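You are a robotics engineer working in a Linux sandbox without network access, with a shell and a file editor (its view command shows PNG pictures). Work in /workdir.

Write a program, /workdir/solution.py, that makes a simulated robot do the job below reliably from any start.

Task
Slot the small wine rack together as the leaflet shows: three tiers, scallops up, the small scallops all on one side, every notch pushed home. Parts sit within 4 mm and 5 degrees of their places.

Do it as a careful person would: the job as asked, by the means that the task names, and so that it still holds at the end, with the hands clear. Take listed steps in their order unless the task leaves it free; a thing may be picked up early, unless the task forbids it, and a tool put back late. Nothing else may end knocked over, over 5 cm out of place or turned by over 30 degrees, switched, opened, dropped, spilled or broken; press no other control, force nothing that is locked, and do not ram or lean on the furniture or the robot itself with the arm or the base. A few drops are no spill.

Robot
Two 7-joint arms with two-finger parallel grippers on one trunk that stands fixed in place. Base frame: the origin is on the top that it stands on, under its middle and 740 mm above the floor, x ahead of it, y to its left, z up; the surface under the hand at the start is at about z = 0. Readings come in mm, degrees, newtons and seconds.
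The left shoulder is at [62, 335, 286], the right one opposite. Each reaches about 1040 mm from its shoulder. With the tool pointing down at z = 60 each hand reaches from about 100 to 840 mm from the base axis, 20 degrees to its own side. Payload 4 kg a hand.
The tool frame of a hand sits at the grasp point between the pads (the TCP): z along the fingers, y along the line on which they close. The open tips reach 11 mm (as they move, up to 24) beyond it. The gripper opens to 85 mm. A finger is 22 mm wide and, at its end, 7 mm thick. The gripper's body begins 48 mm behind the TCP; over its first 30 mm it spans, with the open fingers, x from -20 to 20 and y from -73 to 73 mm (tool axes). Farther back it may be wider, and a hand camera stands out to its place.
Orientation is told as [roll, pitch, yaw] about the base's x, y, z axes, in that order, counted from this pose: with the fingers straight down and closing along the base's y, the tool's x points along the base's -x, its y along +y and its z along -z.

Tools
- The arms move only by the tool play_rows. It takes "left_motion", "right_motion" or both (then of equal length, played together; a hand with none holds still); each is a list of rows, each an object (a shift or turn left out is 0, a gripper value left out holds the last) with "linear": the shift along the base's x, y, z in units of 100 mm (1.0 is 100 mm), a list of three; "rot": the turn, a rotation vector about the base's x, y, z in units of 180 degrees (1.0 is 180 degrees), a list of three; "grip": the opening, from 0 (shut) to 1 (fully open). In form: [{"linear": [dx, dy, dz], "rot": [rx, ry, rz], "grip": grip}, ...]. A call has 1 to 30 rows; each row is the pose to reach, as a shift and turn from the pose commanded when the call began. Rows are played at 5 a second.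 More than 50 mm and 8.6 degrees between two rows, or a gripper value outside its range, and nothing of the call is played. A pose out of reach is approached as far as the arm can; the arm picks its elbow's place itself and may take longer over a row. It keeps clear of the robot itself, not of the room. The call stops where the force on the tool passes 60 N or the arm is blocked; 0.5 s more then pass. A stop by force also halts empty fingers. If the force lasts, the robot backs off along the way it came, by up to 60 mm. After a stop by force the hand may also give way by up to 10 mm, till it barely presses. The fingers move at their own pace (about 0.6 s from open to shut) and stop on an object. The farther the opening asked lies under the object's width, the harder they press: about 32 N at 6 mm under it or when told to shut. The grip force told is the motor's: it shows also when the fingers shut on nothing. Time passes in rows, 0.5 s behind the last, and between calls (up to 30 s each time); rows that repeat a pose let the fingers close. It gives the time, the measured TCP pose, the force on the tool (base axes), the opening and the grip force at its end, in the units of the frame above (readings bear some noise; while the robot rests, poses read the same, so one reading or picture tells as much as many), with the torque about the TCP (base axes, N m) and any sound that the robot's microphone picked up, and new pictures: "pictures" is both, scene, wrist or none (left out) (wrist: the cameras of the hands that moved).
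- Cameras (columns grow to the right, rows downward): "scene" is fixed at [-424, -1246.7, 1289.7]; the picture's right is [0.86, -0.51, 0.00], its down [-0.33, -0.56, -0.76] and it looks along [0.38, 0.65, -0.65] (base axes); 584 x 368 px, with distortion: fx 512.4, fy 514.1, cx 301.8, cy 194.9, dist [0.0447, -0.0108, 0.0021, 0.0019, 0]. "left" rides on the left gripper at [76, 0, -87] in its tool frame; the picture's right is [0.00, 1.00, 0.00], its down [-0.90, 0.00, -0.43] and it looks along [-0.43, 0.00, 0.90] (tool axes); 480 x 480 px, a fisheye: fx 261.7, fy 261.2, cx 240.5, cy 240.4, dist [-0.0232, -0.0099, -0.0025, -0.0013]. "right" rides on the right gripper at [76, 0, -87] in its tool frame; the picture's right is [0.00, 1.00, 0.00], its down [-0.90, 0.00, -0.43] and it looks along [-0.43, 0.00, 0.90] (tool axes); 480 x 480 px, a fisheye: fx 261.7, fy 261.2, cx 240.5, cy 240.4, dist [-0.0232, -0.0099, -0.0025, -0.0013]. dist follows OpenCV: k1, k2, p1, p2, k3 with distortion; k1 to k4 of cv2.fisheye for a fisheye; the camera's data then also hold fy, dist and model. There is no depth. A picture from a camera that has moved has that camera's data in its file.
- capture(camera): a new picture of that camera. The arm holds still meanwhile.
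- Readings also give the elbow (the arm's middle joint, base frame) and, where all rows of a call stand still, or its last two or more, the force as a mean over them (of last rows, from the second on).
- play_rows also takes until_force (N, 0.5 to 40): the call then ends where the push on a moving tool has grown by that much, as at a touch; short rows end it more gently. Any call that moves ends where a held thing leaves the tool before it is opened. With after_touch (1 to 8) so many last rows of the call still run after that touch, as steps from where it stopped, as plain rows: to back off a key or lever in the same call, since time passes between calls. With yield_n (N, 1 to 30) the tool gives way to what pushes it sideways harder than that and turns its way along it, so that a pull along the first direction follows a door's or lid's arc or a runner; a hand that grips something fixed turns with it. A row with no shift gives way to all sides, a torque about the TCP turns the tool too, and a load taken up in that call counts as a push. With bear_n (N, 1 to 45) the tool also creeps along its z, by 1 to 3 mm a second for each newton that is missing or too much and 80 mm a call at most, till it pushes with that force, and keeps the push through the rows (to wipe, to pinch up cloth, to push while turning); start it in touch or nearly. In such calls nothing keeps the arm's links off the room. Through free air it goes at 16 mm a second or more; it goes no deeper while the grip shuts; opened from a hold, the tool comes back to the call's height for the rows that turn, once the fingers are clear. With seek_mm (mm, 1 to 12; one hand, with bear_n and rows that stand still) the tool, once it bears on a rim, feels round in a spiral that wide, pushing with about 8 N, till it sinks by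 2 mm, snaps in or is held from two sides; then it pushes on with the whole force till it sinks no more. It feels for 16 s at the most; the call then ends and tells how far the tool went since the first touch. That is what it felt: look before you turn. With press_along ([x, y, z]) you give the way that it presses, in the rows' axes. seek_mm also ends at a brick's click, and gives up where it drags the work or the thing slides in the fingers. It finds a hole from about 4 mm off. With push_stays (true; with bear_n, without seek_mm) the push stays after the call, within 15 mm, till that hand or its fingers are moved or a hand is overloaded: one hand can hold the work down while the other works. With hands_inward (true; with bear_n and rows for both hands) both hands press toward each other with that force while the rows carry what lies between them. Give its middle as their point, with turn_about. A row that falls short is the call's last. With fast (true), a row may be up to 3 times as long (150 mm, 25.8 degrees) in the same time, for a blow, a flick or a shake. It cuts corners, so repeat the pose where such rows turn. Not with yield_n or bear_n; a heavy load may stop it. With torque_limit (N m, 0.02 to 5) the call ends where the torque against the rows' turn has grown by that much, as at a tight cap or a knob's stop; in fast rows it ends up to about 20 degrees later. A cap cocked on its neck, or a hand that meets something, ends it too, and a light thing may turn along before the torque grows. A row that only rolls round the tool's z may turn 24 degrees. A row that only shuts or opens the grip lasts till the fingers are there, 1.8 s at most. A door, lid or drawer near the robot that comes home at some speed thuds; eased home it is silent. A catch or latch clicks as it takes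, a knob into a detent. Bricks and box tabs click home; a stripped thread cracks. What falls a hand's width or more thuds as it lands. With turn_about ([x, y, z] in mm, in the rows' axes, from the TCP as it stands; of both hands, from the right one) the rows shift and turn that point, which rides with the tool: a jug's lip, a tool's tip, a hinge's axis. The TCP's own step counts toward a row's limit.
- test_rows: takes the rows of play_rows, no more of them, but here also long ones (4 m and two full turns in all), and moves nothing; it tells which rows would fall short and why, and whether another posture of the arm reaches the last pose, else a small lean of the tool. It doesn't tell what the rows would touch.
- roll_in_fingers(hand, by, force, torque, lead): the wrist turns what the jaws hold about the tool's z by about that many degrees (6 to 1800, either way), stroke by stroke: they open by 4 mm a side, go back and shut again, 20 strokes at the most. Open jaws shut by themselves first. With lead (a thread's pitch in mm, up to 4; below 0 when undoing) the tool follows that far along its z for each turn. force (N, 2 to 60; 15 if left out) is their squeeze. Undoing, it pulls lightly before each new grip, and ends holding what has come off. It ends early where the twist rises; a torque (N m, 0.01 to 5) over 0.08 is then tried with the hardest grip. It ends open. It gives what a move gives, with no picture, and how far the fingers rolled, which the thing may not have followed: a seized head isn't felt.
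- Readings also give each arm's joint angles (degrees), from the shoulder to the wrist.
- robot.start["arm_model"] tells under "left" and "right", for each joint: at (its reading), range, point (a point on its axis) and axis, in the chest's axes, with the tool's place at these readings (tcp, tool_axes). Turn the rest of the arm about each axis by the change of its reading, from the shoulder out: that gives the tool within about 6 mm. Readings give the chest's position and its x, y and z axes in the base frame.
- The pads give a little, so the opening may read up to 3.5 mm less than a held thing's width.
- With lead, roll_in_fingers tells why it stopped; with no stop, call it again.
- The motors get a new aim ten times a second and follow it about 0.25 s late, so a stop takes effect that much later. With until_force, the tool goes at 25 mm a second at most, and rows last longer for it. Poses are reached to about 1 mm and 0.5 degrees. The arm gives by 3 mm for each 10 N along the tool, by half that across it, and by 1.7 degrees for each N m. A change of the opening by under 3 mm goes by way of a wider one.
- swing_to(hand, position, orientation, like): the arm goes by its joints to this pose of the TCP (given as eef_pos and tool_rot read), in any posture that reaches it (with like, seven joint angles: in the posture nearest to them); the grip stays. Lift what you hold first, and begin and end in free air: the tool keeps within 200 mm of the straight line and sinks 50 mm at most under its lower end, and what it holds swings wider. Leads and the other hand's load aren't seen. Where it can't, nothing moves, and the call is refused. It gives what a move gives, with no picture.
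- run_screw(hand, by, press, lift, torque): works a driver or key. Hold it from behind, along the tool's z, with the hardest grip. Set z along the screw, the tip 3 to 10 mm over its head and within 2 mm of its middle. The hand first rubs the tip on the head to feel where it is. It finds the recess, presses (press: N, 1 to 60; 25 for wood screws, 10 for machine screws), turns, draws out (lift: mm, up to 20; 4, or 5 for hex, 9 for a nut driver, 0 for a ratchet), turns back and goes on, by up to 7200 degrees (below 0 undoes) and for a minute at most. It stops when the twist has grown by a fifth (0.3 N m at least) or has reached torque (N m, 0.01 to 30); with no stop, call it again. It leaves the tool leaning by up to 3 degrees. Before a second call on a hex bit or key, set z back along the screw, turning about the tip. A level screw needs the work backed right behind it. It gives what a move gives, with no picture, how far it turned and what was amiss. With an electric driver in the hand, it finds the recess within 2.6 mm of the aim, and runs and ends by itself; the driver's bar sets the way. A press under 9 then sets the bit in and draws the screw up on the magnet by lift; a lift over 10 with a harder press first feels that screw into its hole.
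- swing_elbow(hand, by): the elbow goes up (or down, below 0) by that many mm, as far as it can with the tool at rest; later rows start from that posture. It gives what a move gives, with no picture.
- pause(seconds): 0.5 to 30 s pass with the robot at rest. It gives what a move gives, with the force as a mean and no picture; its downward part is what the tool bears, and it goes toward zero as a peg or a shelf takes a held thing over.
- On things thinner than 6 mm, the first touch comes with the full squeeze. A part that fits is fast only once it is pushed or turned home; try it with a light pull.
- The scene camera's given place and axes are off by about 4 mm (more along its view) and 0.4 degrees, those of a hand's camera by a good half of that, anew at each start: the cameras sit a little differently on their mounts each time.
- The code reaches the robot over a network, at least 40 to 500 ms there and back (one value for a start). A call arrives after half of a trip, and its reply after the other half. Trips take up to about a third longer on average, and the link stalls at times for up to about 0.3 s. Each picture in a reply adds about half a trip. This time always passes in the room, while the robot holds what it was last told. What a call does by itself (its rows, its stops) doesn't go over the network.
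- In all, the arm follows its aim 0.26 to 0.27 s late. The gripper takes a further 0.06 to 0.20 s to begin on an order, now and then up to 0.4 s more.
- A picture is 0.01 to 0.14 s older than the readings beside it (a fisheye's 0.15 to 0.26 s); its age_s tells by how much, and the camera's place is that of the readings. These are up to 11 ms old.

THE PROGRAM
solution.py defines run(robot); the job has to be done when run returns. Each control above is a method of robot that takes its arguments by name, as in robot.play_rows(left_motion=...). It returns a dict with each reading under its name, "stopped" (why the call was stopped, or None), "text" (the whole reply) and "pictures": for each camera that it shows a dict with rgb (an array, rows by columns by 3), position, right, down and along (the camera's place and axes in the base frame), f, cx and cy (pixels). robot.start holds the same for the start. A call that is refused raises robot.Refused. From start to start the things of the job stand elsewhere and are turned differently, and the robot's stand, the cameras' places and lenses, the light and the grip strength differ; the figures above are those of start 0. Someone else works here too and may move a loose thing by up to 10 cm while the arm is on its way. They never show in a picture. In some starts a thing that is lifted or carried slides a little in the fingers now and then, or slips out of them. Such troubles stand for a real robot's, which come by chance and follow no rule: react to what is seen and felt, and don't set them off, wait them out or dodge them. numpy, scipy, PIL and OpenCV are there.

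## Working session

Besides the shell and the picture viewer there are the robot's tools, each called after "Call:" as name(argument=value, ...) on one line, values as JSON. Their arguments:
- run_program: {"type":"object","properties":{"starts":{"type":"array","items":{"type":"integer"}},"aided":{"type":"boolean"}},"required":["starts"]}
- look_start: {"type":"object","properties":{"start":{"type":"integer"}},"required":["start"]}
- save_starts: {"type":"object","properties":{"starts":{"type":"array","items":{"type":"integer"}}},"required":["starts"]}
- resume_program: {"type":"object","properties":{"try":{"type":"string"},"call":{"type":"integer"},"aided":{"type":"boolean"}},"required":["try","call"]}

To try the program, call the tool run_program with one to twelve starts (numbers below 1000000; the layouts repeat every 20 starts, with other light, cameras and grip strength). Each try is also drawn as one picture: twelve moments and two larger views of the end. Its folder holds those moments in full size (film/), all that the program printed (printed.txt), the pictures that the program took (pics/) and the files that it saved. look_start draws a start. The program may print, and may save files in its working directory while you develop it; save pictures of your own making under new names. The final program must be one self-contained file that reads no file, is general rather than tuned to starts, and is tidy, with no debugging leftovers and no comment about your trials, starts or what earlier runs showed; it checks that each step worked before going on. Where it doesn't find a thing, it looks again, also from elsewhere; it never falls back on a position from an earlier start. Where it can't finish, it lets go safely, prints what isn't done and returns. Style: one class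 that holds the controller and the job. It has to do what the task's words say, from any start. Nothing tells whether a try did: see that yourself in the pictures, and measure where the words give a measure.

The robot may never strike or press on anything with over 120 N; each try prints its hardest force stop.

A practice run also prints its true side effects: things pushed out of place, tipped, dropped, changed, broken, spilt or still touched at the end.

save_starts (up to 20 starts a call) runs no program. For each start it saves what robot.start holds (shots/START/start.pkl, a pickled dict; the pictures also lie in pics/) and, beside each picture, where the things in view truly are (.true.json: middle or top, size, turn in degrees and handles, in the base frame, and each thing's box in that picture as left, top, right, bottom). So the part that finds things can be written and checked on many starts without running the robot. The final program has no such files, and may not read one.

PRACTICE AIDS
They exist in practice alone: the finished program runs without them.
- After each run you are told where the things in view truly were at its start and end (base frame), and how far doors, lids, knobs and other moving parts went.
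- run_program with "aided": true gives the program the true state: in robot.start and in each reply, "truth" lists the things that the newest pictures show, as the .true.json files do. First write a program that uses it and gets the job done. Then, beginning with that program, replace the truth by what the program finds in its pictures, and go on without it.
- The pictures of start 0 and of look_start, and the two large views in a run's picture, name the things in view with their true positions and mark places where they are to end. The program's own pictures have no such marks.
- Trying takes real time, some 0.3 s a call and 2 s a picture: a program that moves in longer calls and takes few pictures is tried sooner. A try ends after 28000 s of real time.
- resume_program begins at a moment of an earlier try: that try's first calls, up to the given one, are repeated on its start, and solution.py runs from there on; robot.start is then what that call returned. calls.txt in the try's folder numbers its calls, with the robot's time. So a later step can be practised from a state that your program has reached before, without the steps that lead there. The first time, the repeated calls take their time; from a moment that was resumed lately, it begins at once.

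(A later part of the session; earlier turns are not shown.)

```bash
cd /workdir/dev; cat src/10_motion.py src/15_room.py
```

```text
    # ------------------------------------------------------------------ readings and plain moves

    def tool(self, hand):
        return frame(turn("xyz", self.state[hand + "_tool_rot"]) @ TOOL_DOWN, self.state[hand + "_eef_pos"])

    def opening(self, hand):
        return float(self.state[hand + "_grip_width"])

    def joints(self, hand):
        return np.array(self.state[hand + "_joint angles"], float)

    def play(self, paths, opening=None, rest=0, pictures=False, **options):
        """Play a list of tool poses for each hand named, then rest; tell why it stopped, if it did."""
        count = max(len(path) for path in paths.values()) + rest
        paths = {hand: list(path) + [path[-1]] * (count - len(path)) for hand, path in paths.items()}
        done, stopped = 0, None
        while done < count and not stopped:
            size = min(30, count - done)
            for path in paths.values():
                turns = [np.linalg.norm(untwist(inverse(a) @ b)[3:])
                         for a, b in zip(path[done:done + size], path[done + 1:done + size])]
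                size = min(size, 1 + int((np.cumsum(turns) < 150).sum()))
            if "left" in paths:
                if not self.safe_rows(paths["left"][done:done + 1]):
                    self.tuck_elbow()
                size = max(self.safe_rows(paths["left"][done:done + size]), 1)
            for hand, path in paths.items():
                options[hand + "_motion"] = [self.row(hand, pose, opening) for pose in path[done:done + size]]
                self.aim[hand] = path[done + size - 1]
            done += size
            if pictures and done == count:
                options["pictures"] = "wrist"
            self.state = self.robot.play_rows(**options)
            stopped = self.state["stopped"] or ("fell short" if "out of reach" in self.state["text"] else None)
            if stopped and "until_force" not in options: debug('  STOP', self.state['time'], stopped)  #DBG
        lag = max(np.linalg.norm((self.tool(hand) - self.aim[hand])[:3, 3]) for hand in paths)
        if lag > 2.5 and not stopped and "bear_n" not in options:
            self.state = self.robot.pause(seconds=0.5)
        for hand in paths:
            self.track_aim(hand, touching="bear_n" in options or bool(stopped and "until_force" in options))
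        return stopped

    def row(self, hand, pose, opening):
        spin = Rotation.from_matrix(pose[:3, :3] @ self.aim[hand][:3, :3].T).as_rotvec(degrees=True)
        row = {"linear": ((pose - self.aim[hand])[:3, 3] / 100).tolist(), "rot": (spin / 180).tolist()}
        if opening is not None:
            row["grip"] = float(opening / FULL_OPENING)
        return row

    def track_aim(self, hand, touching):
        """Rows count from the commanded pose, which no reading tells: keep an estimate of it."""
        if touching:
            depth = GIVE_PER_NEWTON * max(self.state[hand + "_ft_force"][2], 0)
            self.aim[hand] = raised(self.aim[hand], (self.tool(hand) - self.aim[hand])[2, 3] - depth)
        error = untwist(inverse(self.aim[hand]) @ self.tool(hand))
        if touching:
            error[2] = 0
        astray = np.linalg.norm(error[:3]) > 4 or np.linalg.norm(error[3:]) > 2
        if astray: debug('  ASTRAY', self.state['time'], hand, error, self.state[hand + '_joint angles'])  #DBG
        self.aim[hand] = self.aim[hand] @ twist(error * (1.0 if astray else 0.0 if touching else 0.25))

    @staticmethod
    def paced(poses, step=ROW_SHIFT):
        """Rows along a list of nearby poses, starting and ending gently."""
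        moves = np.array([untwist(inverse(a) @ b) for a, b in zip(poses, poses[1:])])
        cost = np.maximum(np.linalg.norm(moves[:, :3], axis=1) / step, np.linalg.norm(moves[:, 3:], axis=1) / ROW_TURN)
        marks = np.r_[0, np.cumsum(cost + 1e-9)]
        speeds = [1.0]
        while sum(speeds) < marks[-1] or (len(speeds) == 1 and marks[-1] > 0.3):
            count = len(speeds) + 1
            speeds = [min(1.0, 0.5 * (i + 1), 0.2 + 0.4 * (count - 1 - i)) for i in range(count)]
        rows = []
        for mark in np.cumsum(speeds) / sum(speeds) * marks[-1]:
            i = min(np.searchsorted(marks, mark) - 1, len(moves) - 1)
            rows.append(poses[i] @ twist(moves[i] * (mark - marks[i]) / (marks[i + 1] - marks[i])))
        return rows

    def move(self, hand, goal, step=30.0, **options):
        """A short straight move."""
        return self.play({hand: self.paced([self.aim[hand], goal], step)}, **options)

    def travel(self, goals, floor=0.0, **options):
        """Take the hands to their goals over whatever is in the way; tell whether they got there."""
        paths = {}
        for hand, goal in goals.items():
            across = self.route(hand, goal, floor)
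            paths[hand] = (self.paced([self.aim[hand], across[0]], 36.0) + self.paced(across)
                           + self.paced([across[-1], goal], 36.0))
        stopped = self.play(paths, rest=1, **options)
        return not stopped and all(np.linalg.norm((self.tool(hand) - goal)[:3, 3]) < 8 for hand, goal in goals.items())

    def retire(self, hand):
        if np.abs(untwist(inverse(self.rest_pose(hand)) @ self.tool(hand))).max() > 5:
            self.travel({hand: self.rest_pose(hand)}, floor=TRAVEL_HEIGHT)

    def ready_arm(self, hand, stops):
        """If the arm wouldn't be at ease on its way through these poses, change its posture first, at rest."""
        stops = stops + [self.rest_pose(hand)]
        if self.cramp(hand, self.joints(hand), stops) < 1:
            return
        self.retire(hand)
        postures = [self.joints(hand)]
        postures += [self.posture(hand, self.tool(hand), third) for third in (0, 15, -15, 30, -30, 45)]
        best = np.argmin([self.cramp(hand, angles, stops) + 0.03 * i for i, angles in enumerate(postures)])
        debug('  UNWIND', self.state['time'], hand, self.joints(hand), postures[best], round(self.cramp(hand, postures[best], stops), 2))  #DBG
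        if best:
            self.swing(hand, postures[best])

    def swing(self, hand, angles):
        """Change the arm's posture, with the tool where it is."""
        with suppress(self.robot.Refused):
            self.state = self.robot.swing_to(hand=hand, position=self.state[hand + "_eef_pos"],
                                             orientation=self.state[hand + "_tool_rot"], like=angles.tolist())
            self.aim[hand] = self.tool(hand)
        debug('  UNWOUND', self.state['time'], hand, self.joints(hand), self.state['stopped'])  #DBG

    def safe_rows(self, path):
        """How many of these rows the left arm may play unwatched: it picks its elbow's place itself, near a wall."""
        angles, doubt = self.joints("left"), 0.0
        for count, (last, pose) in enumerate(zip([self.aim["left"]] + path, path)):
            step, angles = untwist(inverse(last) @ pose), self.toward("left", angles, pose)
            doubt += ELBOW_DRIFT * max(np.linalg.norm(step[:3]) / ROW_SHIFT, np.linalg.norm(step[3:]) / ROW_TURN)
            if doubt > 0.5 and self.elbow_room("left", angles) < 12 + doubt:
                return count
        return len(path)

    def tuck_elbow(self):
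        """Swing the left elbow a little away from the wall."""
        angles = self.joints("left")
        tool, _, slopes = self.linkage("left", angles)
        spare = np.linalg.svd(slopes)[2][-1]
        postures = [self.toward("left", angles + degrees * spare, tool) for degrees in (-25, 25)]
        r0 = self.elbow_room("left", angles)  #DBG
        self.swing("left", max(postures, key=lambda posture: self.elbow_room("left", posture)))
        debug('  TUCK', self.state['time'], round(r0), '->', round(self.elbow_room("left", self.joints("left"))), angles, untwist(inverse(tool) @ self.linkage('left', self.joints('left'))[0]))  #DBG

    def settle(self, hand, goal):
        """The joints move in small steps: try for the step nearest to the goal; tell whether nothing was in the way."""
        for _ in range(4):
            if self.move(hand, goal, 8.0, rest=1, until_force=TOUCH):
                return False
            error = np.abs(untwist(inverse(goal) @ self.tool(hand)))
            if error[0] < 0.6 and error[1] + 2 * error[5] < 0.9:
                break
        return True

    def set_fingers(self, hand, opening, **options):
        self.play({hand: [self.aim[hand]]}, opening=opening, rest=1, **options)

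    def look(self, hand):
        """The picture that came with the last move, or else a new one."""
        pictures = self.state.get("pictures") or {}
        picture = pictures.pop(hand, None) or self.robot.capture(camera=hand)["pictures"][hand]
        return self.make_view(hand, picture)

    # ------------------------------------------------------------------ reach

    @staticmethod
    def wrist_from_shoulder(hand, pose):
        return pose[:3, 3] - WRIST_TO_TCP * pose[:3, 2] - SHOULDERS[hand]

    def winding(self, hand, pose):
        """The wrist's bearing from the shoulder, and how far its last joint is wound (it can go from 0 to 360)."""
        offset = self.wrist_from_shoulder(hand, pose)
        bearing = np.degrees(np.arctan2(offset[1], offset[0]))
        return bearing, (bearing - np.degrees(np.arctan2(-pose[0, 1], pose[1, 1]))) % 360

    def strain(self, hand, pose):
        """A cost that grows near the limits of the arm, taken with its elbow up; infinite beyond them."""
        wrist = self.wrist_from_shoulder(hand, pose)
        distance, radius = np.linalg.norm(wrist), np.hypot(*wrist[:2])
        if not 250 < distance < 715 or radius < 150 or wrist[0] < 20 or pose[2, 2] > -0.3:
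            return np.inf
        outward = np.r_[wrist[:2] / radius, 0]
        slope = np.arctan2(wrist[2], radius) - np.arccos(
            (FOREARM ** 2 + distance ** 2 - UPPER_ARM ** 2) / (2 * FOREARM * distance))
        forearm = np.cos(slope) * outward + (0, 0, np.sin(slope))
        hinge = np.cross(forearm, pose[:3, 2])
        wound = np.degrees(np.arctan2(hinge @ pose[:3, 0], hinge @ pose[:3, 1])) % 360
        slack = 180 - max(abs(wound - 180), abs(self.winding(hand, pose)[1] - 180))
        if np.cross(outward, hinge)[2] < 0.12 or slack < 32 or forearm @ pose[:3, 2] < -0.3:
            return np.inf
        return max(275 - distance, distance - 670, 0) / 20 + max(55 - slack, 0) / 15

    def linkage(self, hand, angles):
        """At these joint angles: the tool's pose, the elbow's place, and how each joint moves the tool."""
        model = self.robot.start["arm_model"][hand]
        chain, points, axes = frame(origin=self.robot.start["chest position"]), [], []
        for point, axis, change in zip(np.array(model["point"]), np.array(model["axis"]), angles - model["at"]):
            points.append(apply(chain, point))
            axes.append(chain[:3, :3] @ axis)
            spin = cv2.Rodrigues(axis * np.radians(change))[0]
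            chain = chain @ frame(spin, point - spin @ point)
        tool = chain @ frame(np.transpose(model["tool_axes"]), model["tcp"])
        slopes = np.c_[np.radians(np.cross(axes, tool[:3, 3] - points)) @ tool[:3, :3], axes @ tool[:3, :3]]
        return tool, points[3], slopes.T

    def toward(self, hand, angles, pose, free=1.0):
        """The joints after the least change that takes the tool to a nearby pose: the way the arm itself moves."""
        tool, _, slopes = self.linkage(hand, angles)
        return angles + np.linalg.pinv(slopes * free, 1e-4) @ untwist(inverse(tool) @ pose)

    def posture(self, hand, pose, third):
        """The joint angles for a pose of the tool pointing down, with the elbow up and the third joint as given."""
        bearing, winding = self.winding(hand, pose)
        side = 1 if hand == "left" else -1
        angles = np.array([-side * bearing, 15, 0, 90, 0, 75, side * (winding - 180)])
        for angle in np.r_[0, 0, 0, np.linspace(0, third, 5), third]:
            angles[2] = angle
            angles = self.toward(hand, angles, pose, np.arange(7) != 2)
        return angles

    def elbow_room(self, hand, angles):
        """The gap between the elbow and the wall on the left, at these joint angles."""
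        return self.table_left + WALL_GAP - ELBOW_RADIUS - self.linkage(hand, angles)[1][1]

    def cramp(self, hand, angles, stops):
        """How badly the arm would fare from these angles on through these poses: under 1 is at ease.

        Its first and third joints wind up against each other, which swings the elbow out, maybe to the wall."""
        worst = 0.0
        for stop in stops:
            start = self.linkage(hand, angles)[0]
            for pose in self.crossing(hand, start, angles[6], stop)[::2] + [stop]:
                angles = self.toward(hand, angles, pose)
                wound = (np.abs(angles[[2, 4, 5, 6]]) - (0, 60, 90, 130)) / (60, 60, 22, 35)
                worst = max(worst, *wound, (100 - self.elbow_room(hand, angles)) / 60)
        return worst

    # ------------------------------------------------------------------ clearance

    @staticmethod
    def make_hand():
        """Points on the outside of the fingers, the gripper, its camera and the wrist, in the tool frame."""
        rings = []
        for z_from, z_to, back, front, narrow, wide in HAND_SECTIONS:
            spacing = 12 if z_from > -130 else 24
            for z, half in np.linspace((z_from, narrow), (z_to, wide), 2 + (z_from - z_to) // spacing):
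                xs, ys = np.linspace(back, front, 2 + (front - back) // 13), np.linspace(-half, half, 2 + int(half / 7))
                rings += [corners(xs, (-half, half), (z,)), corners((back, front), ys, (z,))]
        return np.vstack(rings)

    @staticmethod
    def column(pose, low, high, radius=0.0):
        """An obstacle that stands on the table and holds this box: middle, direction, half sizes, rounding, top."""
        level = upright(0, 0, yaw_of(pose))
        points = apply(inverse(level) @ pose, corners(*zip(low, high)))
        low, high = points.min(axis=0), points.max(axis=0)
        return np.r_[apply(level, (low + high) / 2)[:2], level[:2, 0], (high - low)[:2] / 2, radius, high[2]]

    def part_column(self, kind, pose):
        return self.column(pose, self.shapes[kind].low, self.shapes[kind].high)

    def fixtures(self):
        """The walls beside and beyond the table, the robot's own posts and the leaflet, as columns."""
        origin = np.eye(4)
        columns = [self.column(origin, (-900, self.table_left + WALL_GAP - 5, 0), (1900, 2000, TALL)),
                   self.column(origin, (0, 0, 0), (0, 0, TALL), 45), self.column(origin, (0, -20, 0), (73, 20, 122), 5)]
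        columns += [self.column(frame(origin=at), (0, 0, 0), (0, 0, TALL), 52) for at in SHOULDERS.values()]
        if self.leaflet is not None:
            columns.append(self.column(origin, (self.table_front() + 20, -2000, 0), (1900, 2000, TALL)))
            lean, half = np.radians(SHEET_LEAN), SHEET_WIDTH / 2
            for slope in np.arange(0, SHEET_HEIGHT, 33):
                columns.append(self.column(self.leaflet, (slope * np.sin(lean), -half, 0),
                                           (SHEET_DEPTH, half, (slope + 33) * np.cos(lean)), 6))
        return columns

    def table_front(self):
        """The table reaches at least as far as the leaflet that stands on it."""
        return self.leaflet[0, 3] + SHEET_DEPTH

    def rest_pose(self, hand):
        return tool_pose(430, min(self.table_left - 150, 540) if hand == "left" else -500, 330, -180)

    def other_arm(self, hand):
        """The columns that the other arm fills at rest while this hand works: its upper arm, and its hand."""
        other = HANDS[hand == "left"]
        return [self.column(frame(origin=SHOULDERS[other]), (0, 0, 0), (100, 0, TALL), 52),
                self.column(self.rest_pose(other), (-10, 0, 0), (40, 0, -TALL), 75)]

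    @staticmethod
    def gaps(points, columns):
        """From each column (first axis) to each point: the level distance, and the height over its top."""
        x, y, cos, sin, half_length, half_width, radius, top = np.reshape(columns, (-1, 8)).T[..., None]
        along = np.abs((points[:, 0] - x) * cos + (points[:, 1] - y) * sin) - half_length
        across = np.abs((points[:, 1] - y) * cos - (points[:, 0] - x) * sin) - half_width
        level = np.hypot(np.maximum(along, 0), np.maximum(across, 0)) + np.minimum(np.maximum(along, across), 0)
        return level - radius, points[:, 2] - top

    def clearance(self, points, columns):
        """The least distance from the points to each column."""
        columns, middle = np.array(columns), points.mean(axis=0)
        result = self.gaps(middle[None], columns)[0][:, 0] - np.linalg.norm((points - middle)[:, :2], axis=1).max()
        near = result < 40
        result[near] = np.maximum(*self.gaps(points, columns[near])).min(axis=1)
        return result

    # ------------------------------------------------------------------ routes

    def crossing(self, hand, start, last_joint, goal, bulge=(0, 0), timing=0.0):
        """Tool poses from the start to the goal, with the wrist wound the way it can go.

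        The line bulges by so many mm along x and y; timing shifts the turn toward its start or its end."""
        (bearing, winding), (end_bearing, end_winding) = self.winding(hand, start), self.winding(hand, goal)
        wound = 180 + last_joint * (1 if hand == "left" else -1)
        yaws = np.array([bearing - wound - wrap(winding - wound), end_bearing - end_winding])
        leans = [turn("z", -yaw) @ pose[:3, :3] for yaw, pose in zip(yaws, (start, goal))]
        lean = Rotation.from_matrix(leans[0].T @ leans[1]).as_rotvec()
        span = np.linalg.norm((goal - start)[:2, 3]) + 2 * np.linalg.norm(bulge)
        poses = []
        for share in np.linspace(0, 1, 3 + int(max(span / 20, abs(yaws[1] - yaws[0]) / 6))):
            turned = np.clip((share - max(timing, 0)) / (1 - abs(timing)), 0, 1)
            axes = turn("z", yaws @ (1 - turned, turned)) @ leans[0] @ Rotation.from_rotvec(lean * turned).as_matrix()
            place = (start + share * (goal - start))[:3, 3] + np.r_[bulge, 0] * np.sin(np.pi * share)
            poses.append(frame(axes, place))
        return poses

    def route(self, hand, goal, floor):
        """The lowest crossing to the goal that keeps the hand clear of everything, and its load even if it slides."""
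        body, sag = self.hand_points, np.zeros(len(self.hand_points))
        for part in [part for part in self.parts if part.held == hand]:
            shape = self.shapes[part.kind]
            body = np.vstack([body, apply(part.pose, shape.hull)])
            sag = np.r_[sag, np.full(len(shape.hull), SLIDE_ROOM if plain(part.hold) else shape.height)]
        boards = [self.part_column(part.kind, part.pose) for part in self.parts if not part.held]
        columns = np.array(self.fixtures() + self.other_arm(hand)[:1] + boards)
        tall = columns[:, -1] >= TALL
        margins = np.minimum(*(self.clearance(apply(end, body), columns[tall]) for end in (self.aim[hand], goal)))
        best = None
        for bulge, timing in DETOURS:
            poses = self.crossing(hand, self.aim[hand], self.joints(hand)[6], goal, bulge, timing)
            needed = []
            for pose in poses:
                points = apply(pose, body)
                level, over = self.gaps(points, columns[~tall])
                room = (over - sag)[level < 18].min(initial=points[:, 2].min())
                needed.append(max(floor, pose[2, 3] + HEADROOM - room))
            needed = np.array(needed)
            needed[[0, -1]] = np.maximum(needed[[0, -1]], (self.aim[hand][2, 3], goal[2, 3]))
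            needed = np.minimum(np.maximum.accumulate(needed), np.maximum.accumulate(needed[::-1])[::-1])
            apart = np.abs(np.subtract.outer(*[np.arange(len(poses))] * 2))
            heights = (needed - 18 * np.maximum(apart - 1, 0)).max(axis=1)
            fault = 0.0
            for index, (pose, height) in enumerate(zip(poses, heights)):
                pose[2, 3] = height
                wrist = self.wrist_from_shoulder(hand, pose)
                radius, least = np.hypot(*wrist[:2]), np.sqrt(max(255.0 ** 2 - wrist[2] ** 2, 150.0 ** 2))
                if radius < least and 0 < index < len(poses) - 1:
                    pose[:2, 3] += wrist[:2] * (least / radius - 1)
                shortfall = np.minimum(margins, 25) - 2 - self.clearance(apply(pose, body), columns[tall])
                fault = max(fault, shortfall.max(), np.linalg.norm(wrist) - 725,
                            abs(self.winding(hand, pose)[1] - 180) - 165 if 0.2 < index / len(poses) and timing else 0)
            if best is None or fault < best[0]:
                best = fault, poses
            if fault <= 0:
                break
        self.route_fault = best[0], bulge, timing  #DBG
        if best[0] > 0: debug('  ROUTE fault', self.route_fault)  #DBG
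        return best[1]
```

```bash
cd /workdir/dev; cat src/20_vision.py src/30_survey.py
```

```text
    # ------------------------------------------------------------------ board models

    @staticmethod
    def outline(kind):
        """The board's outline in its x-z plane, counter-clockwise."""
        length, height, notched_below, scallop = BOARDS[kind]
        end = length / 2
        inner, outer = end - NOTCH_INSET - NOTCH_WIDTH / 2, end - NOTCH_INSET + NOTCH_WIDTH / 2
        notch = [(inner - LEAD_IN, 0), (inner, LEAD_IN), (inner, NOTCH_DEPTH),
                 (outer, NOTCH_DEPTH), (outer, LEAD_IN), (outer + LEAD_IN, 0)]
        half = (notch if notched_below else []) + [(end, 0), (end, height - CORNER), (end - CORNER, height)]
        half += [(x, height - z) for x, z in reversed(notch)]
        if scallop:
            width, depth = scallop
            radius = (width ** 2 + depth ** 2) / (2 * depth)
            arc = np.linspace(1, -1, 15) * np.arcsin(width / radius)
            half += [(SCALLOP_AT + radius * np.sin(a), height - depth + radius * (1 - np.cos(a))) for a in arc]
        return np.array(half + [(-x, z) for x, z in reversed(half)], float)

    def make_shape(self, kind):
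        """Points on a board's edges with the faces that meet there, and a raster of its outline."""
        length, height = BOARDS[kind][:2]
        ring = self.outline(kind)
        steps = np.roll(ring, -1, axis=0) - ring
        sizes = np.linalg.norm(steps, axis=1)
        along = np.c_[steps[:, 0], 0 * sizes, steps[:, 1]] / sizes[:, None]
        normals = np.c_[along[:, 2], 0 * sizes, -along[:, 0]]
        across = np.array([0.0, 1.0, 0.0])
        rows = []
        for i, (x, z) in enumerate(ring):
            vertex = np.array([x, 0.0, z])
            count = int(np.ceil(sizes[i] / 7.0)) if sizes[i] > 2 else 0
            for k in range(count):
                for side in (-1, 1):
                    point = vertex + along[i] * sizes[i] * (k + 0.5) / count + side * across * THICK / 2
                    rows.append((point, along[i], normals[i], side * across))
            if normals[i] @ normals[i - 1] < 0.9:
                rows += [(vertex + y * across, across, normals[i - 1], normals[i]) for y in (-5.0, 0.0, 5.0)]
        points, tangents, first, second = (np.array(column) for column in zip(*rows))
        raster = np.zeros((int(height * 4) + 1, int(length * 4) + 1), np.uint8)
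        cv2.fillPoly(raster, [np.round((ring + (length / 2, 0)) * 4).astype(np.int32)], 1)
        raster = cv2.erode(raster, np.ones((3, 3), np.uint8), borderValue=0) > 0
        grid = corners(np.linspace(-length / 2 + 3, length / 2 - 3, int(length / 6)), (0,),
                       np.linspace(3, height - 3, min(8, int(height / 6))))
        body = grid[raster[(grid[:, 2] * 4).astype(int), ((grid[:, 0] + length / 2) * 4).astype(int)]]
        low, high = np.array([-length / 2, -THICK / 2, 0]), np.array([length / 2, THICK / 2, height])
        hull = corners(np.linspace(low[0], high[0], int(length / 12)), (low[1], high[1]), (0, height / 2, height))
        return Record(length=length, height=height, points=points, tangents=tangents, first=first, second=second,
                      raster=raster, body=body, hull=hull, low=low, high=high)

    def hidden_by(self, kind, pose, eye, points):
        """Which points lie behind this board, seen from the eye."""
        shape = self.shapes[kind]
        back = inverse(pose)
        starts = apply(back, points)
        rays = apply(back, eye) - starts
        distance = np.linalg.norm(rays, axis=1)
        rays = rays / distance[:, None] + 1e-9
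        near, far = (shape.low + 0.2 - starts) / rays, (shape.high - 0.2 - starts) / rays
        enter = np.maximum(np.minimum(near, far).max(axis=1), 0.6)
        leave = np.minimum(np.maximum(near, far).min(axis=1), distance)
        hidden = enter < leave
        depths = enter[hidden, None] + (leave - enter)[hidden, None] * np.linspace(0, 1, 16)
        inside = starts[hidden, None] + rays[hidden, None] * depths[..., None]
        cells = shape.raster[(inside[..., 2] * 4).astype(int), ((inside[..., 0] + shape.length / 2) * 4).astype(int)]
        hidden[hidden] = cells.any(axis=1)
        return hidden

    # ------------------------------------------------------------------ pictures

    def make_view(self, hand, picture):
        """A hand camera's picture with its wood mask and the pixels that the gripper leaves free."""
        view = Record(hand=hand, tool=self.tool(hand), image=np.asarray(picture["rgb"], np.float32),
                      focal=np.array([picture["f"], picture["fy"]]), centre=np.array([picture["cx"], picture["cy"]]),
                      dist=np.asarray(picture["dist"], float))
        opening = self.opening(hand)
        view.key = hand, self.state['time'], opening, view.tool, int(view.image.astype(np.int64).sum())  #DBG
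        free = np.zeros(view.image.shape[:2], np.uint8)
        cv2.circle(free, tuple(int(c) for c in view.centre), int(view.focal[0]), 1, -1)
        free[:3] = free[-3:] = free[:, :3] = free[:, -3:] = 0
        lens = frame(LENS_AXES, LENS_AT) @ self.mount[hand]
        for solid in self.gripper_solids(opening):
            dense = (solid[:, None, None] + np.linspace(0, 1, 5)[:, None] * (solid - solid[:, None])[:, :, None])
            pixels = self.to_pixels(view, apply(inverse(lens), dense.reshape(-1, 3)))
            cv2.fillConvexPoly(free, cv2.convexHull(np.round(pixels).astype(np.int32)), 0)
        view.free = cv2.erode(free, np.ones((5, 5), np.uint8)) > 0
        smooth = cv2.GaussianBlur(view.image, (0, 0), 0.8) + 4.0
        light = smooth.sum(axis=2)
        unclipped = view.free & (smooth.max(axis=2) < 252)
        bright = unclipped & (light > np.percentile(light[unclipped], 70))
        redness = np.log(smooth[..., 0] / smooth[..., 1])
        view.redness = redness - np.median(redness[bright])
        view.light = light / np.median(light[bright])
        view.wood = (view.redness > 0.065) & (view.light < 0.95) & view.free
        view.white = float(np.median(light[bright])) / 3
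        return view

    @staticmethod
    def finger_tip(opening):
        """How far the finger tips reach beyond the TCP."""
        return np.sqrt(57.2 ** 2 - (opening / 2 - 5.5) ** 2) - 33.0

    def gripper_solids(self, opening):
        """Convex pieces, as corner points in the tool frame, that hide the scene from the hand's camera."""
        half, tip = opening / 2, self.finger_tip(opening)
        solids = [corners((-14, 14), (-30, 30), (-47, -80))]
        for side in (-1, 1):
            solids.append(corners((-12, 12), (side * half, side * (half + 13)), (tip - 38, tip + 1)))
            solids.append(np.r_[corners((-16, 16), (side * half, side * (half + 30)), (tip - 40,)),
                                corners((-21, 21), (side * 6, side * 74), (-78,))])
        return solids

    @staticmethod
    def to_pixels(view, points):
        """Fisheye projection of points given in the camera's own frame."""
        radius = np.hypot(points[..., 0], points[..., 1]) + 1e-9
        angle = np.minimum(np.arctan2(radius, points[..., 2]), 1.45)
        bent = angle * np.polyval(np.r_[view.dist[::-1], 1.0], angle ** 2)
        return points[..., :2] * (bent / radius)[..., None] * view.focal + view.centre

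    def camera(self, view):
        return view.tool @ frame(LENS_AXES, LENS_AT) @ self.mount[view.hand]

    def project(self, view, points):
        return self.to_pixels(view, apply(inverse(self.camera(view)), points))

    @staticmethod
    def lookup(mask, pixels):
        """The values of a mask at these pixels; nothing outside the picture."""
        cells = np.round(pixels).astype(int)
        columns, rows = np.clip(cells[..., 0], 0, mask.shape[1] - 1), np.clip(cells[..., 1], 0, mask.shape[0] - 1)
        return mask[rows, columns] * ((columns == cells[..., 0]) & (rows == cells[..., 1]))

    @staticmethod
    def pose_in(part, view):
        """Where a part is in this view: a held part's pose is kept in the tool frame."""
        return view.tool @ part.pose if part.held else part.pose

    # ------------------------------------------------------------------ fitting boards to edges

    def find_edges(self, view, part, others, reach):
        """Match the part's visible edges to the picture, up to reach pixels from where they are expected."""
        shape, pose = self.shapes[part.kind], self.pose_in(part, view)
        eye = self.camera(view)[:3, 3]
        sight = apply(inverse(pose), eye) - shape.points
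        sight /= np.linalg.norm(sight, axis=1)[:, None]
        facing = np.c_[(sight * shape.first).sum(axis=1), (sight * shape.second).sum(axis=1)]
        rim = facing.min(axis=1) < 0.04
        points = apply(pose, shape.points)
        pixels = self.project(view, points)
        keep = (facing.max(axis=1) > 0.1) & self.lookup(view.free, pixels)
        if reach > 3.5:
            keep &= rim
        for other in others:
            if keep.any():
                keep[keep] = ~self.hidden_by(other.kind, self.pose_in(other, view), eye, points[keep])
        if keep.sum() < 4:
            return None
        points, pixels, rim = points[keep], pixels[keep], rim[keep]
        tangents = self.project(view, points + 0.5 * shape.tangents[keep] @ pose[:3, :3].T) - pixels
        stretch = np.linalg.norm(tangents, axis=1)
        tangents /= stretch[:, None] + 1e-9
        normals = np.c_[-tangents[:, 1], tangents[:, 0]]
        outward = self.project(view, points + 0.3 * (shape.first + shape.second)[keep] @ pose[:3, :3].T) - pixels
        normals *= np.where((outward * normals).sum(axis=1) < 0, -1, 1)[:, None]

        offsets = np.arange(-reach - 1.5, reach + 1.6, 0.5)
        strips = (pixels[:, None] + offsets[:, None] * normals[:, None]).astype(np.float32)
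        profile = sum(cv2.remap(view.image, strips + np.float32(k * tangents[:, None]), None, cv2.INTER_LINEAR)
                      for k in (-1.0, 0.0, 1.0)) / (3 * view.white)
        change = profile[:, 4:] + profile[:, 3:-1] - profile[:, 1:-3] - profile[:, :-4]
        slope = np.linalg.norm(change, axis=2) / 5.2
        offsets = offsets[2:-2]
        peak = (slope[:, 1:-1] >= slope[:, :-2]) & (slope[:, 1:-1] > slope[:, 2:])
        if reach > 3.5:
            peak &= change[:, 1:-1].sum(axis=2) > 0
        merit = peak * slope[:, 1:-1] * np.exp(-0.5 * (offsets[1:-1] / (0.8 * reach)) ** 2)
        best, rows = merit.argmax(axis=1) + 1, np.arange(len(points))
        before, strength, after = slope[rows, best - 1], slope[rows, best], slope[rows, best + 1]
        offset = offsets[best] + 0.25 * (after - before) / np.maximum(2 * strength - before - after, 1e-6)
        found = pixels + offset[:, None] * normals
        distance = np.linalg.norm(points - eye, axis=1)
        good = (merit.max(axis=1) > 0) & (strength > 0.015) & (stretch * distance > 30)
        good &= self.lookup(view.free, found) & (self.lookup(view.redness, found - 2 * normals) > 0.06)
        clear = rim & (self.lookup(view.redness, found + 3 * normals) < 0.08)
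        weight = np.where(clear, 1.0, 0.25) * np.minimum(1.0, strength / 0.08) ** 2
        slack = np.maximum(EDGE_PIXELS, EDGE_MM * view.focal[0] / distance)
        return Record(view=view, part=part, points=shape.points[keep][good], normals=normals[good], found=found[good],
                      weight=weight[good], clear=clear[good], slack=slack[good], expected=len(points))

    def linearise(self, edges):
        """Residuals in pixels, and their slopes for a twist of the part and of the camera, each in its own frame."""
        view = edges.view
        relative = inverse(self.camera(view)) @ self.pose_in(edges.part, view)
        seen = apply(relative, edges.points)
        pixels = self.to_pixels(view, seen)
        residual = ((edges.found - pixels) * edges.normals).sum(axis=1) - self.fringe[view.hand] * edges.clear
        slope = np.stack([((self.to_pixels(view, seen + 0.01 * unit) - pixels) * edges.normals).sum(axis=1) / 0.01
                          for unit in np.eye(3)], axis=1)
        own = slope @ relative[:3, :3]
        return (residual, np.c_[own, np.radians(np.cross(edges.points, own))],
                -np.c_[slope, np.radians(np.cross(seen, slope)), -1.0 * edges.clear])

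    def fit(self, views, parts, scene, reaches, calibrate=False):
        """Refine the poses of parts (and the cameras' mounts) on the edges in these views.

        A part's give holds the spread allowed around its pose, per axis of its own frame."""
        starts = [part.pose.copy() for part in parts]
        size = 6 * len(parts) + 14
        camera_at = {hand: 6 * len(parts) + 7 * i for i, hand in enumerate(HANDS)}
        prior = block_diag(*[np.diag(part.give ** -2.0) for part in parts], self.mount_trust)
        camera_drift = np.zeros(14)
        for reach in reaches:
            matches = [(i, self.find_edges(view, part, scene, reach)) for view in views for i, part in enumerate(parts)]
            matches = [(i, edges) for i, edges in matches if edges and len(edges.points)]
            for _ in range(3):
                normal, pull = np.zeros((size, size)), np.zeros(size)
                for i, edges in matches:
                    edges.residual, of_part, of_camera = self.linearise(edges)
                    weight = edges.weight / (1 + (edges.residual / (0.25 * reach)) ** 2) ** 2 / 0.5 ** 2
                    slopes = np.c_[of_part, of_camera * calibrate]
                    cells = np.r_[6 * i + np.arange(6), camera_at[edges.view.hand] + np.arange(7)]
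                    normal[np.ix_(cells, cells)] += slopes.T @ (slopes * weight[:, None])
                    pull[cells] += slopes.T @ (edges.residual * weight)
                drift = [untwist(inverse(start) @ part.pose) for start, part in zip(starts, parts)]
                step = np.linalg.solve(normal + prior, pull - prior @ np.concatenate(drift + [camera_drift]))
                camera_drift += step[-14:]
                for i, part in enumerate(parts):
                    part.pose = part.pose @ twist(step[6 * i:6 * i + 6])
                for hand, at in camera_at.items():
                    self.mount[hand] = self.mount[hand] @ twist(step[at:at + 6])
                    self.fringe[hand] += step[at + 6]
        if calibrate:
            covariance = np.linalg.inv(normal + prior)[-14:, -14:]
            self.mount_trust = np.linalg.inv(covariance + np.diag(np.tile(MOUNT_WANDER, 2) ** 2))
        for i, part in enumerate(parts):
            own = [edges for j, edges in matches if j == i]
            part.expected = sum(edges.expected for edges in own)
            part.hits = sum((np.abs(edges.residual) < edges.slack).sum() for edges in own)
            part.match = part.hits / max(part.expected, LEAST_EDGES)

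    def search(self, views, part, scene, lifts, pitches):
        """Fit the part from each of these heights and slopes, counted from its pose; keep the best and plainest fit."""
        top = frame(origin=(0, 0, self.shapes[part.kind].height))
        fits, pivot = [], part.pose @ top
        for lift, pitch, _ in corners(lifts, pitches, (0,)):
            part.pose = pivot @ frame(turn("y", pitch), (0, 0, lift)) @ inverse(top)
            self.fit(views, [part], scene, (6, 4, 3, 2))
            shift = np.abs(untwist(inverse(pivot) @ part.pose @ top))
            fits.append((part.match - 0.05 * min(shift[0] + shift[4], 4), part.match, part.pose))
        _, part.match, part.pose = max(fits, key=lambda fit: fit[0])

    # ------------------------------------------------------------------ finding things

    def table_reach(self, view):
        """How far to the left this view surely shows the table, and whether it clearly shows its edge there."""
        eye = self.camera(view)[:3, 3]
        xs, ys = np.arange(140.0, 640.0, 8.0), np.arange(eye[1] - 40, eye[1] + 480, 3.0)
        pixels = self.project(view, corners(xs, ys, (0,))).reshape(len(xs), len(ys), 2)
        bare = view.free & ~(cv2.dilate(np.uint8(view.wood), np.ones((5, 5), np.uint8)) > 0)
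        light, usable = np.log(self.lookup(view.light, pixels) + 0.02), self.lookup(bare, pixels)
        usable = usable[:, 4:] & usable[:, :-4]
        rows = usable.sum(axis=0)
        drop = (np.clip(light[:, :-4] - light[:, 4:], -0.3, 0.3) * usable).sum(axis=0) / np.maximum(rows, 20)
        if drop.max() > 0.23:
            return ys[2:-2][drop.argmax()], True
        end_of_view = ys[2:-2][rows >= 20].max(initial=eye[1])
        return ys[2:-2][drop > 0.12].min(initial=end_of_view), False

    def find_wall(self):
        """Move the left hand outward till it sees the table's left edge from close by; a wall stands just beyond it."""
        views = [self.look(hand) for hand in HANDS]
        self.table_left, _ = self.table_reach(views[0])
        for hand in HANDS:
            self.state = self.robot.swing_elbow(hand=hand, by=300)
        for _ in range(4):
            self.travel({hand: self.rest_pose(hand) for hand in HANDS}, floor=200, pictures=True)
            views += [self.look(hand) for hand in HANDS]
            self.table_left, seen = self.table_reach(views[-2])
            debug('wall', self.table_left, seen)  #DBG
            if seen:
                break
        return views

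    def sweep(self, stations):
        """Take both hands along the table, side by side, and look down at each station (x, step, z, yaw)."""
        goals = [{hand: tool_pose(x, self.table_left - 150 - SURVEY_STEP * (step + 4 * i), z, yaw)
                  for i, hand in enumerate(HANDS)} for x, step, z, yaw in stations]
        for hand in HANDS:
            self.retire(hand)
        for hand in HANDS:
            self.ready_arm(hand, [goal[hand] for goal in goals])
        views = []
        for goal in goals:
            self.travel(goal, floor=min(goal["left"][2, 3], 200), opening=FULL_OPENING, pictures=True)
            views += [self.look(hand) for hand in HANDS]
        return views
```

```bash
cd /workdir/dev; cat src/35_find.py
```

```text
    def layer(self, views, z):
        """For each cell of a level grid over the table: how many views see it, and how many of them see wood."""
        xs, ys = np.arange(TABLE_BACK, TABLE_FRONT, GRID), self.table_left + np.arange(-TABLE_WIDTH - 20, 30, GRID)
        points = corners(xs, ys, (z,)).reshape(len(xs), len(ys), 3)
        seen, wood = np.zeros((2, len(xs), len(ys)), np.float32)
        for view in views:
            cover = self.lookup(view.free + np.uint8(view.wood), self.project(view, points))
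            seen += cover > 0
            wood += cover > 1
        return Record(points=points, seen=seen, wood=wood)

    def solid_layer(self, views, z):
        """Cells that no view sees through."""
        layer = self.layer(views, z)
        layer.values = np.clip(1 - (layer.seen - layer.wood) / 2.5, 0, 1) * np.minimum(layer.wood / 2, 1)
        return layer

    @staticmethod
    def scan(layers, patterns, yaws, count):
        """The best places (score, pose) for patterns of weighted points, one pattern for each layer."""
        half = int(max(np.linalg.norm(points, axis=1).max() for points, _ in patterns) / GRID) + 2
        best, best_yaw = np.full((2,) + layers[0].values.shape, -1.0)
        for yaw in yaws:
            score = 0
            for layer, (points, weights) in zip(layers, patterns):
                cells = np.round(points @ turn("z", yaw)[:2, :2].T / GRID).astype(int) + half
                kernel = np.zeros((2 * half + 1, 2 * half + 1), np.float32)
                np.add.at(kernel, tuple(cells.T), weights)
                score = score + cv2.filter2D(layer.values, -1, kernel, borderType=cv2.BORDER_CONSTANT)
            best_yaw[score > best] = yaw
            best = np.maximum(best, score)
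        places = []
        for _ in range(count):
            cell = np.unravel_index(best.argmax(), best.shape)
            pose = upright(*layers[0].points[cell][:2], best_yaw[cell])
            places.append((best[cell], pose))
            local = np.abs(apply(inverse(pose), layers[0].points))
            best[(local[..., 0] < 45) & (local[..., 1] < 11)] = -1
        return places

    @staticmethod
    def bar_pattern(length, width):
        """Wood over a bar's footprint, and less of it beside the bar and beyond its ends."""
        points = corners(np.arange(-length / 2 - 20, length / 2 + 20, 1.5), np.arange(-90, 90.1, 1.5), (0,))[:, :2]
        along, across = (np.abs(points) - (length / 2, width / 2)).T
        inside = (along < -2) & (across < -2)
        beside = (along < 0) & (across > 3) & (across < 9)
        beyond = (along > 3) & (across < -2)
        weights = inside / inside.sum() - 0.35 * beside / beside.sum() - 0.2 * beyond / beyond.sum()
        return points[weights != 0], weights[weights != 0]

    def find_leaflet(self, views):
        """The pose of the middle of the sheet's lower edge, found by its drawings; None if they don't show."""
        across, layers, patterns = np.arange(-SHEET_WIDTH / 2, SHEET_WIDTH / 2, 1.5), [], []
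        for slope in (23, 40, 60, 78, 120, 145):
            layer = self.layer(views, slope * np.cos(np.radians(SHEET_LEAN)))
            layer.values = layer.wood / np.maximum(layer.seen, 1)
            inked = sum((across > a) & (across < b) for a, b, low, high in DRAWINGS if low < slope < high) > 0
            points = np.c_[np.full(len(across), slope * np.sin(np.radians(SHEET_LEAN))), across]
            layers.append(layer)
            patterns.append((points, (inked / inked.sum() - ~inked / (~inked).sum()) / 6))
        (score, pose), = self.scan(layers, patterns, np.arange(-15, 15.1, 1.5), 1)
        return pose if score > 0.4 else None

    def support(self, views, part, points=None):
        """The share of the part's body, or of these points of it, that the views show as wood."""
        points = self.shapes[part.kind].body if points is None else points
        seen = wood = 0
        for view in views:
            pixels = self.project(view, apply(self.pose_in(part, view), points))
            seen += self.lookup(view.free, pixels).sum()
            wood += self.lookup(view.wood, pixels).sum()
        return wood / max(seen, 1)

    def overlaps(self, part, others):
        """Whether the part would run through one of the others."""
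        points = apply(part.pose, self.shapes[part.kind].body)
        for other in others:
            shape, local = self.shapes[other.kind], apply(inverse(other.pose), points)
            if ((local > shape.low - (0, 5, 0)) & (local < shape.high + (0, 5, 0))).all(axis=1).mean() > 0.04:
                return True
        return False

    @staticmethod
    def new_part(kind, pose, give=STANDING_GIVE):
        return Record(kind=kind, pose=pose, give=give, held=None, slot=None, match=0.0, hits=0, expected=0)

    def candidates(self, views, known, z, length, width, count):
        """The likeliest places (score, pose) for a bar of wood at this height, apart from the known parts."""
        layer = self.solid_layer(views, z)
        for part in known:
            column = self.part_column(part.kind, part.pose)
            layer.values.flat[np.maximum(*self.gaps(layer.points.reshape(-1, 3), column))[0] < 3] = 0
        return self.scan([layer], [self.bar_pattern(length, width)], np.arange(0, 180, 2.0), count)

    def find_standing(self, views, kinds, known, calibrate=False):
        """Standing parts of these kinds, apart from the known ones: bars of solid cells, tested on their edges."""
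        found = []
        for group, z in ((("side",), 92), (("bottle", "neck"), 17), (("foot",), 17)):
            count = len(found) + sum(kind in group for kind in kinds)
            if len(found) == count:
                continue
            for score, pose in self.candidates(views, known + found, z, self.shapes[group[0]].length, THICK, 30):
                part, scene = self.new_part(group[0], pose), known + found
                if len(found) < count and score > 0.4 and not self.overlaps(part, scene):
                    self.fit(views, [part], scene + [part], (5, 4, 3))
                    seen = part.hits > LEAST_EDGES and self.support(views, part) > 0.93
                    if seen and not self.overlaps(part, scene):
                        found.append(part)
        if found:
            self.fit(views, found, known + found, (4, 3, 2), calibrate)
            self.sort_rails(views, [part for part in found if part.kind == "bottle"], kinds, known + found)
            self.fit(views, found, known + found, (3, 2, 2), calibrate)
        return [part for part in found if part.match > 0.45 and not self.upside_down(views, part, known + found)]

    def flip(self, kind):
        """The turn that exchanges a board's upper and lower edges."""
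        return frame(turn("y", 180), (0, 0, self.shapes[kind].height))

    def upside_down(self, views, part, scene):
        twin = self.new_part(part.kind, part.pose @ self.flip(part.kind))
        self.fit(views, [twin], [other for other in scene if other is not part] + [twin], (3, 2, 2))
        debug('  flip?', part.kind, round(part.match, 3), round(twin.match - part.match, 3))  #DBG
        return twin.match > part.match + 0.02

    def sort_rails(self, views, rails, kinds, scene):
        """Tell neck rails from bottle rails by which scallops fit their edges."""
        leads = []
        for rail in rails:
            matches = []
            for rail.kind in ("neck", "bottle"):
                self.fit(views, [rail], scene, (2,))
                matches.append(rail.match)
            leads.append(matches[0] - matches[1])
        necks = np.clip((np.array(leads) > 0).sum(), len(rails) - kinds.count("bottle"), kinds.count("neck"))
        for index in np.argsort(leads)[::-1][:necks]:
            rails[index].kind = "neck"

    def laid(self, kind, pose):
        """The pose of a board that lies flat, with its middle over this place."""
        return pose @ frame(turn("x", 90), (0, self.shapes[kind].height / 2, THICK / 2))

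    def shares(self, views, masks, points):
        """The mean of each view's masks (first axis) at these points, over the views that see them."""
        sums = 0
        for view, own in zip(views, masks):
            pixels = self.project(view, points)
            sums = sums + np.array([self.lookup(mask * view.free, pixels) for mask in (np.float32(1), *own)])
        return sums[1:] / np.maximum(sums[0], 3)

    def heap(self, views, known):
        """Points that could be on the edges of boards not yet known, with how much the views speak for that."""
        masks = []
        for view in views:
            strange = cv2.dilate(np.uint8(self.strange_wood(view, known)), np.ones((5, 5)))
            image = cv2.GaussianBlur(np.uint8(np.clip(view.image * 200 / view.white, 0, 255)), (0, 0), 1.0)
            distance = cv2.distanceTransform(np.uint8(cv2.Canny(image, 20, 50) * strange == 0), cv2.DIST_L2, 3)
            near_edge = np.exp(-np.minimum(distance, 9) ** 2 / 5)
            masks.append((cv2.dilate(np.uint8(view.wood), np.ones((5, 5))), strange, near_edge))
        top = max([100] + [self.part_column(part.kind, part.pose)[-1] for part in known]) + 130
        points = corners(*(np.arange(*span, 3 * GRID) for span in (
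            (TABLE_BACK, TABLE_FRONT), (self.table_left - TABLE_WIDTH, self.table_left), (GRID, top))))
        wood, strange, _ = self.shares(views, masks, points)
        points = (points[(wood > 0.6) & (strange > 0.2), None] + corners(*[(-GRID, 0, GRID)] * 3)).reshape(-1, 3)
        wood, strange, edge = self.shares(views, masks, points)
        return Record(points=points, values=np.clip(4 * wood - 3, 0, 1) * (0.15 * strange + edge))

    def fill_heap(self, heap, kind):
        """Poses in which a board's edges suit the heap best: drawn at random, and improved by ever smaller steps."""
        shape, random = self.shapes[kind], np.random.default_rng(0)
        if (heap.values > 0.5).sum() < 100:
            return []
        origin = heap.points.min(axis=0) - 4 * GRID
        cells = np.round((heap.points - origin) / GRID).astype(int)
        sharp = np.zeros(cells.max(axis=0) + 5, np.float32)
        sharp[tuple(cells.T)] = heap.values
        soft = gaussian_filter(maximum_filter(sharp, 3), 1.2)
        middle = np.array([0, 0, shape.height / 2])
        probes = random.permutation(shape.points)[:120] - middle
        places, ends = random.choice(heap.points, (2, 30000), p=heap.values ** 4 / (heap.values ** 4).sum())
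        x, y, z = (ends - places).T
        angles = np.c_[random.uniform(0, 2 * np.pi, len(x)), -np.arctan2(z, np.hypot(x, y)), np.arctan2(y, x)]
        axes = Rotation.from_euler("xyz", angles).as_matrix()
        offsets = random.choice((-1, 1), (len(x), 3)) * (shape.high - middle)
        offsets[:, 0] *= random.random(len(x))
        places = places + np.einsum("nij,nj->ni", axes, offsets)
        for step in np.geomspace(14, 1, 24):
            cells = np.round((places[:, None] + probes @ axes.transpose(0, 2, 1) - origin) / GRID).astype(int)
            scores = (soft if step > 4 else sharp)[tuple(np.clip(cells, 0, np.array(sharp.shape) - 1).T)].mean(axis=0)
            best = scores.reshape(60, -1).argmax(axis=1) + len(scores) // 60 * np.arange(60)
            scores, places, axes = scores[best], np.repeat(places[best], 40, axis=0), np.repeat(axes[best], 40, axis=0)
            jitter = random.normal(size=(2400, 6)) * step * (random.random((2400, 6)) < 0.4) * (2, 1, 1, 1, 1, 1)
            jitter[::40] = 0
            places = places + np.einsum("nij,nj->ni", axes, jitter[:, :3])
            axes = axes @ Rotation.from_rotvec(jitter[:, 3:] / (shape.height / 2, 100, 100)).as_matrix()
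        poses = []
        for index in np.argsort(-scores):
            pose = frame(axes[40 * index], places[40 * index])
            shifts = [inverse(other) @ pose for other in poses]
            if all(np.linalg.norm(shift[:3, 3]) > 8 or abs(np.diag(shift)).min() < 0.97 for shift in shifts):
                poses.append(pose)
                debug('  fill', kind, round(float(scores[index]), 2), (scores > scores[index] - 0.02).sum(), pose[:3, 3], pose[:3, 0], pose[:3, 2])  #DBG
            if len(poses) == 3:
                break
        return [pose @ frame(turn("x", roll)) @ frame(origin=-middle) for pose in poses for roll in (0, 180)]

    def bed_down(self, part):
        """If a board rests squarely on the table, make its pose say so exactly; set its give to match."""
        shape, axis = self.shapes[part.kind], np.abs(part.pose[2, :3]).argmax()
        middle = (shape.low + shape.high) / 2
        spin = Rotation.from_rotvec(np.cross(part.pose[:3, axis] * np.sign(part.pose[2, axis]), (0, 0, 1))).as_matrix()
        place = np.r_[apply(part.pose, middle)[:2], (shape.high - middle)[axis]]
        square = frame(spin @ part.pose[:3, :3], place) @ frame(origin=-middle)
        part.give = PERCHED_GIVE
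        if axis and np.abs(apply(square, shape.hull) - apply(part.pose, shape.hull)).max() < 4:
            part.pose, part.give = square, LYING_GIVE if axis == 1 else STANDING_GIVE

    def find_fallen(self, views, kinds, known):
        """The most convincing board of one of these kinds in any pose, if there is one."""
        options, heap = [], self.heap(views, known)
        for kind in sorted(set(kinds)):
            for pose in self.fill_heap(heap, kind):
                part = self.new_part(kind, pose, FALLEN_GIVE)
                self.fit(views, [part], known + [part], (6, 5, 4, 3, 2))
                self.bed_down(part)
                debug('  lying?', kind, round(part.match, 3), part.expected, round(self.support(views, part), 2), untwist(inverse(pose) @ part.pose))  #DBG
                if part.match > 0.5 and part.hits > LEAST_EDGES and self.support(views, part) > 0.85:
                    options.append(part)
        return max(options, key=lambda part: part.match, default=None)

    def find_parts(self, views, calibrate):
        """Every board that these views show: in the rack, standing on the table, or fallen over."""
        def missing():
            return list((Counter(STOCK) - Counter(part.kind for part in found)).elements())

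        found = self.find_rack(views)
        found += self.find_standing(views, missing(), found, calibrate)
        while missing() and self.leaflet is not None and (part := self.find_fallen(views, missing(), found)):
            debug('FALLEN', part.kind, apply(part.pose, (0, 0, self.shapes[part.kind].height / 2)), part.pose[2, :3], round(part.match, 2))  #DBG
            found.append(part)
        return found

    def follow_rack(self, views):
        """Find the rack by its feet and lowest rails after it has been pushed about, and refit its boards."""
        seated = [slot.part for slot in self.slots if slot.part]
        bars = [(inverse(self.site) @ part.pose, *self.bar_pattern(self.shapes[part.kind].length, THICK))
                for part in seated[:4]]
        points = np.vstack([apply(pose, np.c_[points, 0 * weights])[:, :2] for pose, points, weights in bars])
        pattern = points, np.concatenate([weights for *_, weights in bars]) / len(bars)
        yaws = yaw_of(self.site) + np.arange(-60, 61, 1.5)
        (_, site), = self.scan([self.solid_layer(views, 22)], [pattern], yaws, 1)
        debug('  RACK moved', round(_, 2), untwist(inverse(self.site) @ site))  #DBG
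        for part in seated:
            part.pose, part.give = site @ inverse(self.site) @ part.pose, STANDING_GIVE
        self.site = site
        self.fit(views, seated, seated, (5, 4, 3, 2))
        self.follow_site()

    def review_slot(self, views, slot):
        """Find out whether a board is home in this slot; return it, or one that only perches on the notches."""
        known, place = slot.part, self.site @ slot.local
        part = self.new_part(slot.kind, known.pose if known else place, PERCHED_GIVE)
        scene = [other.part for other in self.slots if other.part and other is not slot] + [part]
        self.fit(views, [part], scene, (4, 3, 2))
        if slot.tier and part.match < 0.55:
            self.search(views, part, scene, (0, 5, 11, 16, 22), (-4, 0, 4))
        debug('  slot', slot.tier, bool(slot.part), self.misfit(part.kind, part.pose, place), round(part.match, 2), round(self.support(views, part), 2))  #DBG
        if part.match < 0.45 or self.support(views, part) < 0.9:
            slot.part = known if known and slot.tier and self.support(views, known) > 0.9 else None
            return slot.part
        along, across, height = self.misfit(part.kind, part.pose, place)
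        slot.part = part if height < 4.5 and max(along, across) < (6 if slot.tier else 2) else None
        if slot.part:
            part.slot, part.pose = slot, upright(*part.pose[:2, 3], yaw_of(part.pose), LEVELS[slot.tier])
        return part

    def find_rack(self, views):
        """The boards that are in or on the rack now; a board that slipped from the hand may have landed there."""
        seated = [slot.part for slot in self.slots if slot.part]
        if len(seated) > 2 and min(self.support(views, part) for part in seated[:4]) < 0.85:
            self.follow_rack(views)
        top = max(len(seated) - 1, 0) // 2
        found = []
        for slot in self.slots:
            due = slot.tier and all(self.supports(slot))
            found.append(self.review_slot(views, slot) if slot.tier >= top and (slot.part or due) else slot.part)
        return [part for part in found if part]

    def strange_wood(self, view, known):
        """The pixels that show wood over the table where none of the known parts is."""
        low, high = (TABLE_BACK + 60, self.table_left - TABLE_WIDTH + 30), (self.table_front(), self.table_left - 5)
        ring = corners(*zip(low, high), (0,))[[0, 1, 3, 2]]
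        rim = np.vstack([np.linspace(a, b, 60) for a, b in zip(ring, np.roll(ring, -1, axis=0))])
        mask = np.zeros(view.wood.shape, np.uint8)
        cv2.fillPoly(mask, [np.int32(self.project(view, rim))], 1)
        sheet = self.leaflet @ frame(turn("y", SHEET_LEAN))
        pieces = [apply(sheet, corners((-15, 15), (y, y + 60), (z, z + 60)))
                  for y in np.arange(-SHEET_WIDTH / 2, SHEET_WIDTH / 2, 60) for z in np.arange(0, SHEET_HEIGHT, 60)]
        for part in known:
            shape = self.shapes[part.kind]
            cuts = np.linspace(shape.low[0] - 3, shape.high[0] + 3, 7)
            pieces += [apply(self.pose_in(part, view), corners(cuts[i:i + 2], (-12, 12), (0, shape.height + 2)))
                       for i in range(6)]
        for piece in pieces:
            cv2.fillConvexPoly(mask, cv2.convexHull(np.int32(np.round(self.project(view, piece)))), 0)
        return (mask > 0) & view.wood

    def surprise(self, view):
        """The size in pixels of the solid patches of wood that nothing known accounts for."""
        mask = np.uint8(self.strange_wood(view, self.parts) & (view.redness > 0.16))
        return int(cv2.morphologyEx(mask, cv2.MORPH_OPEN, np.ones((5, 5), np.uint8)).sum())
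```

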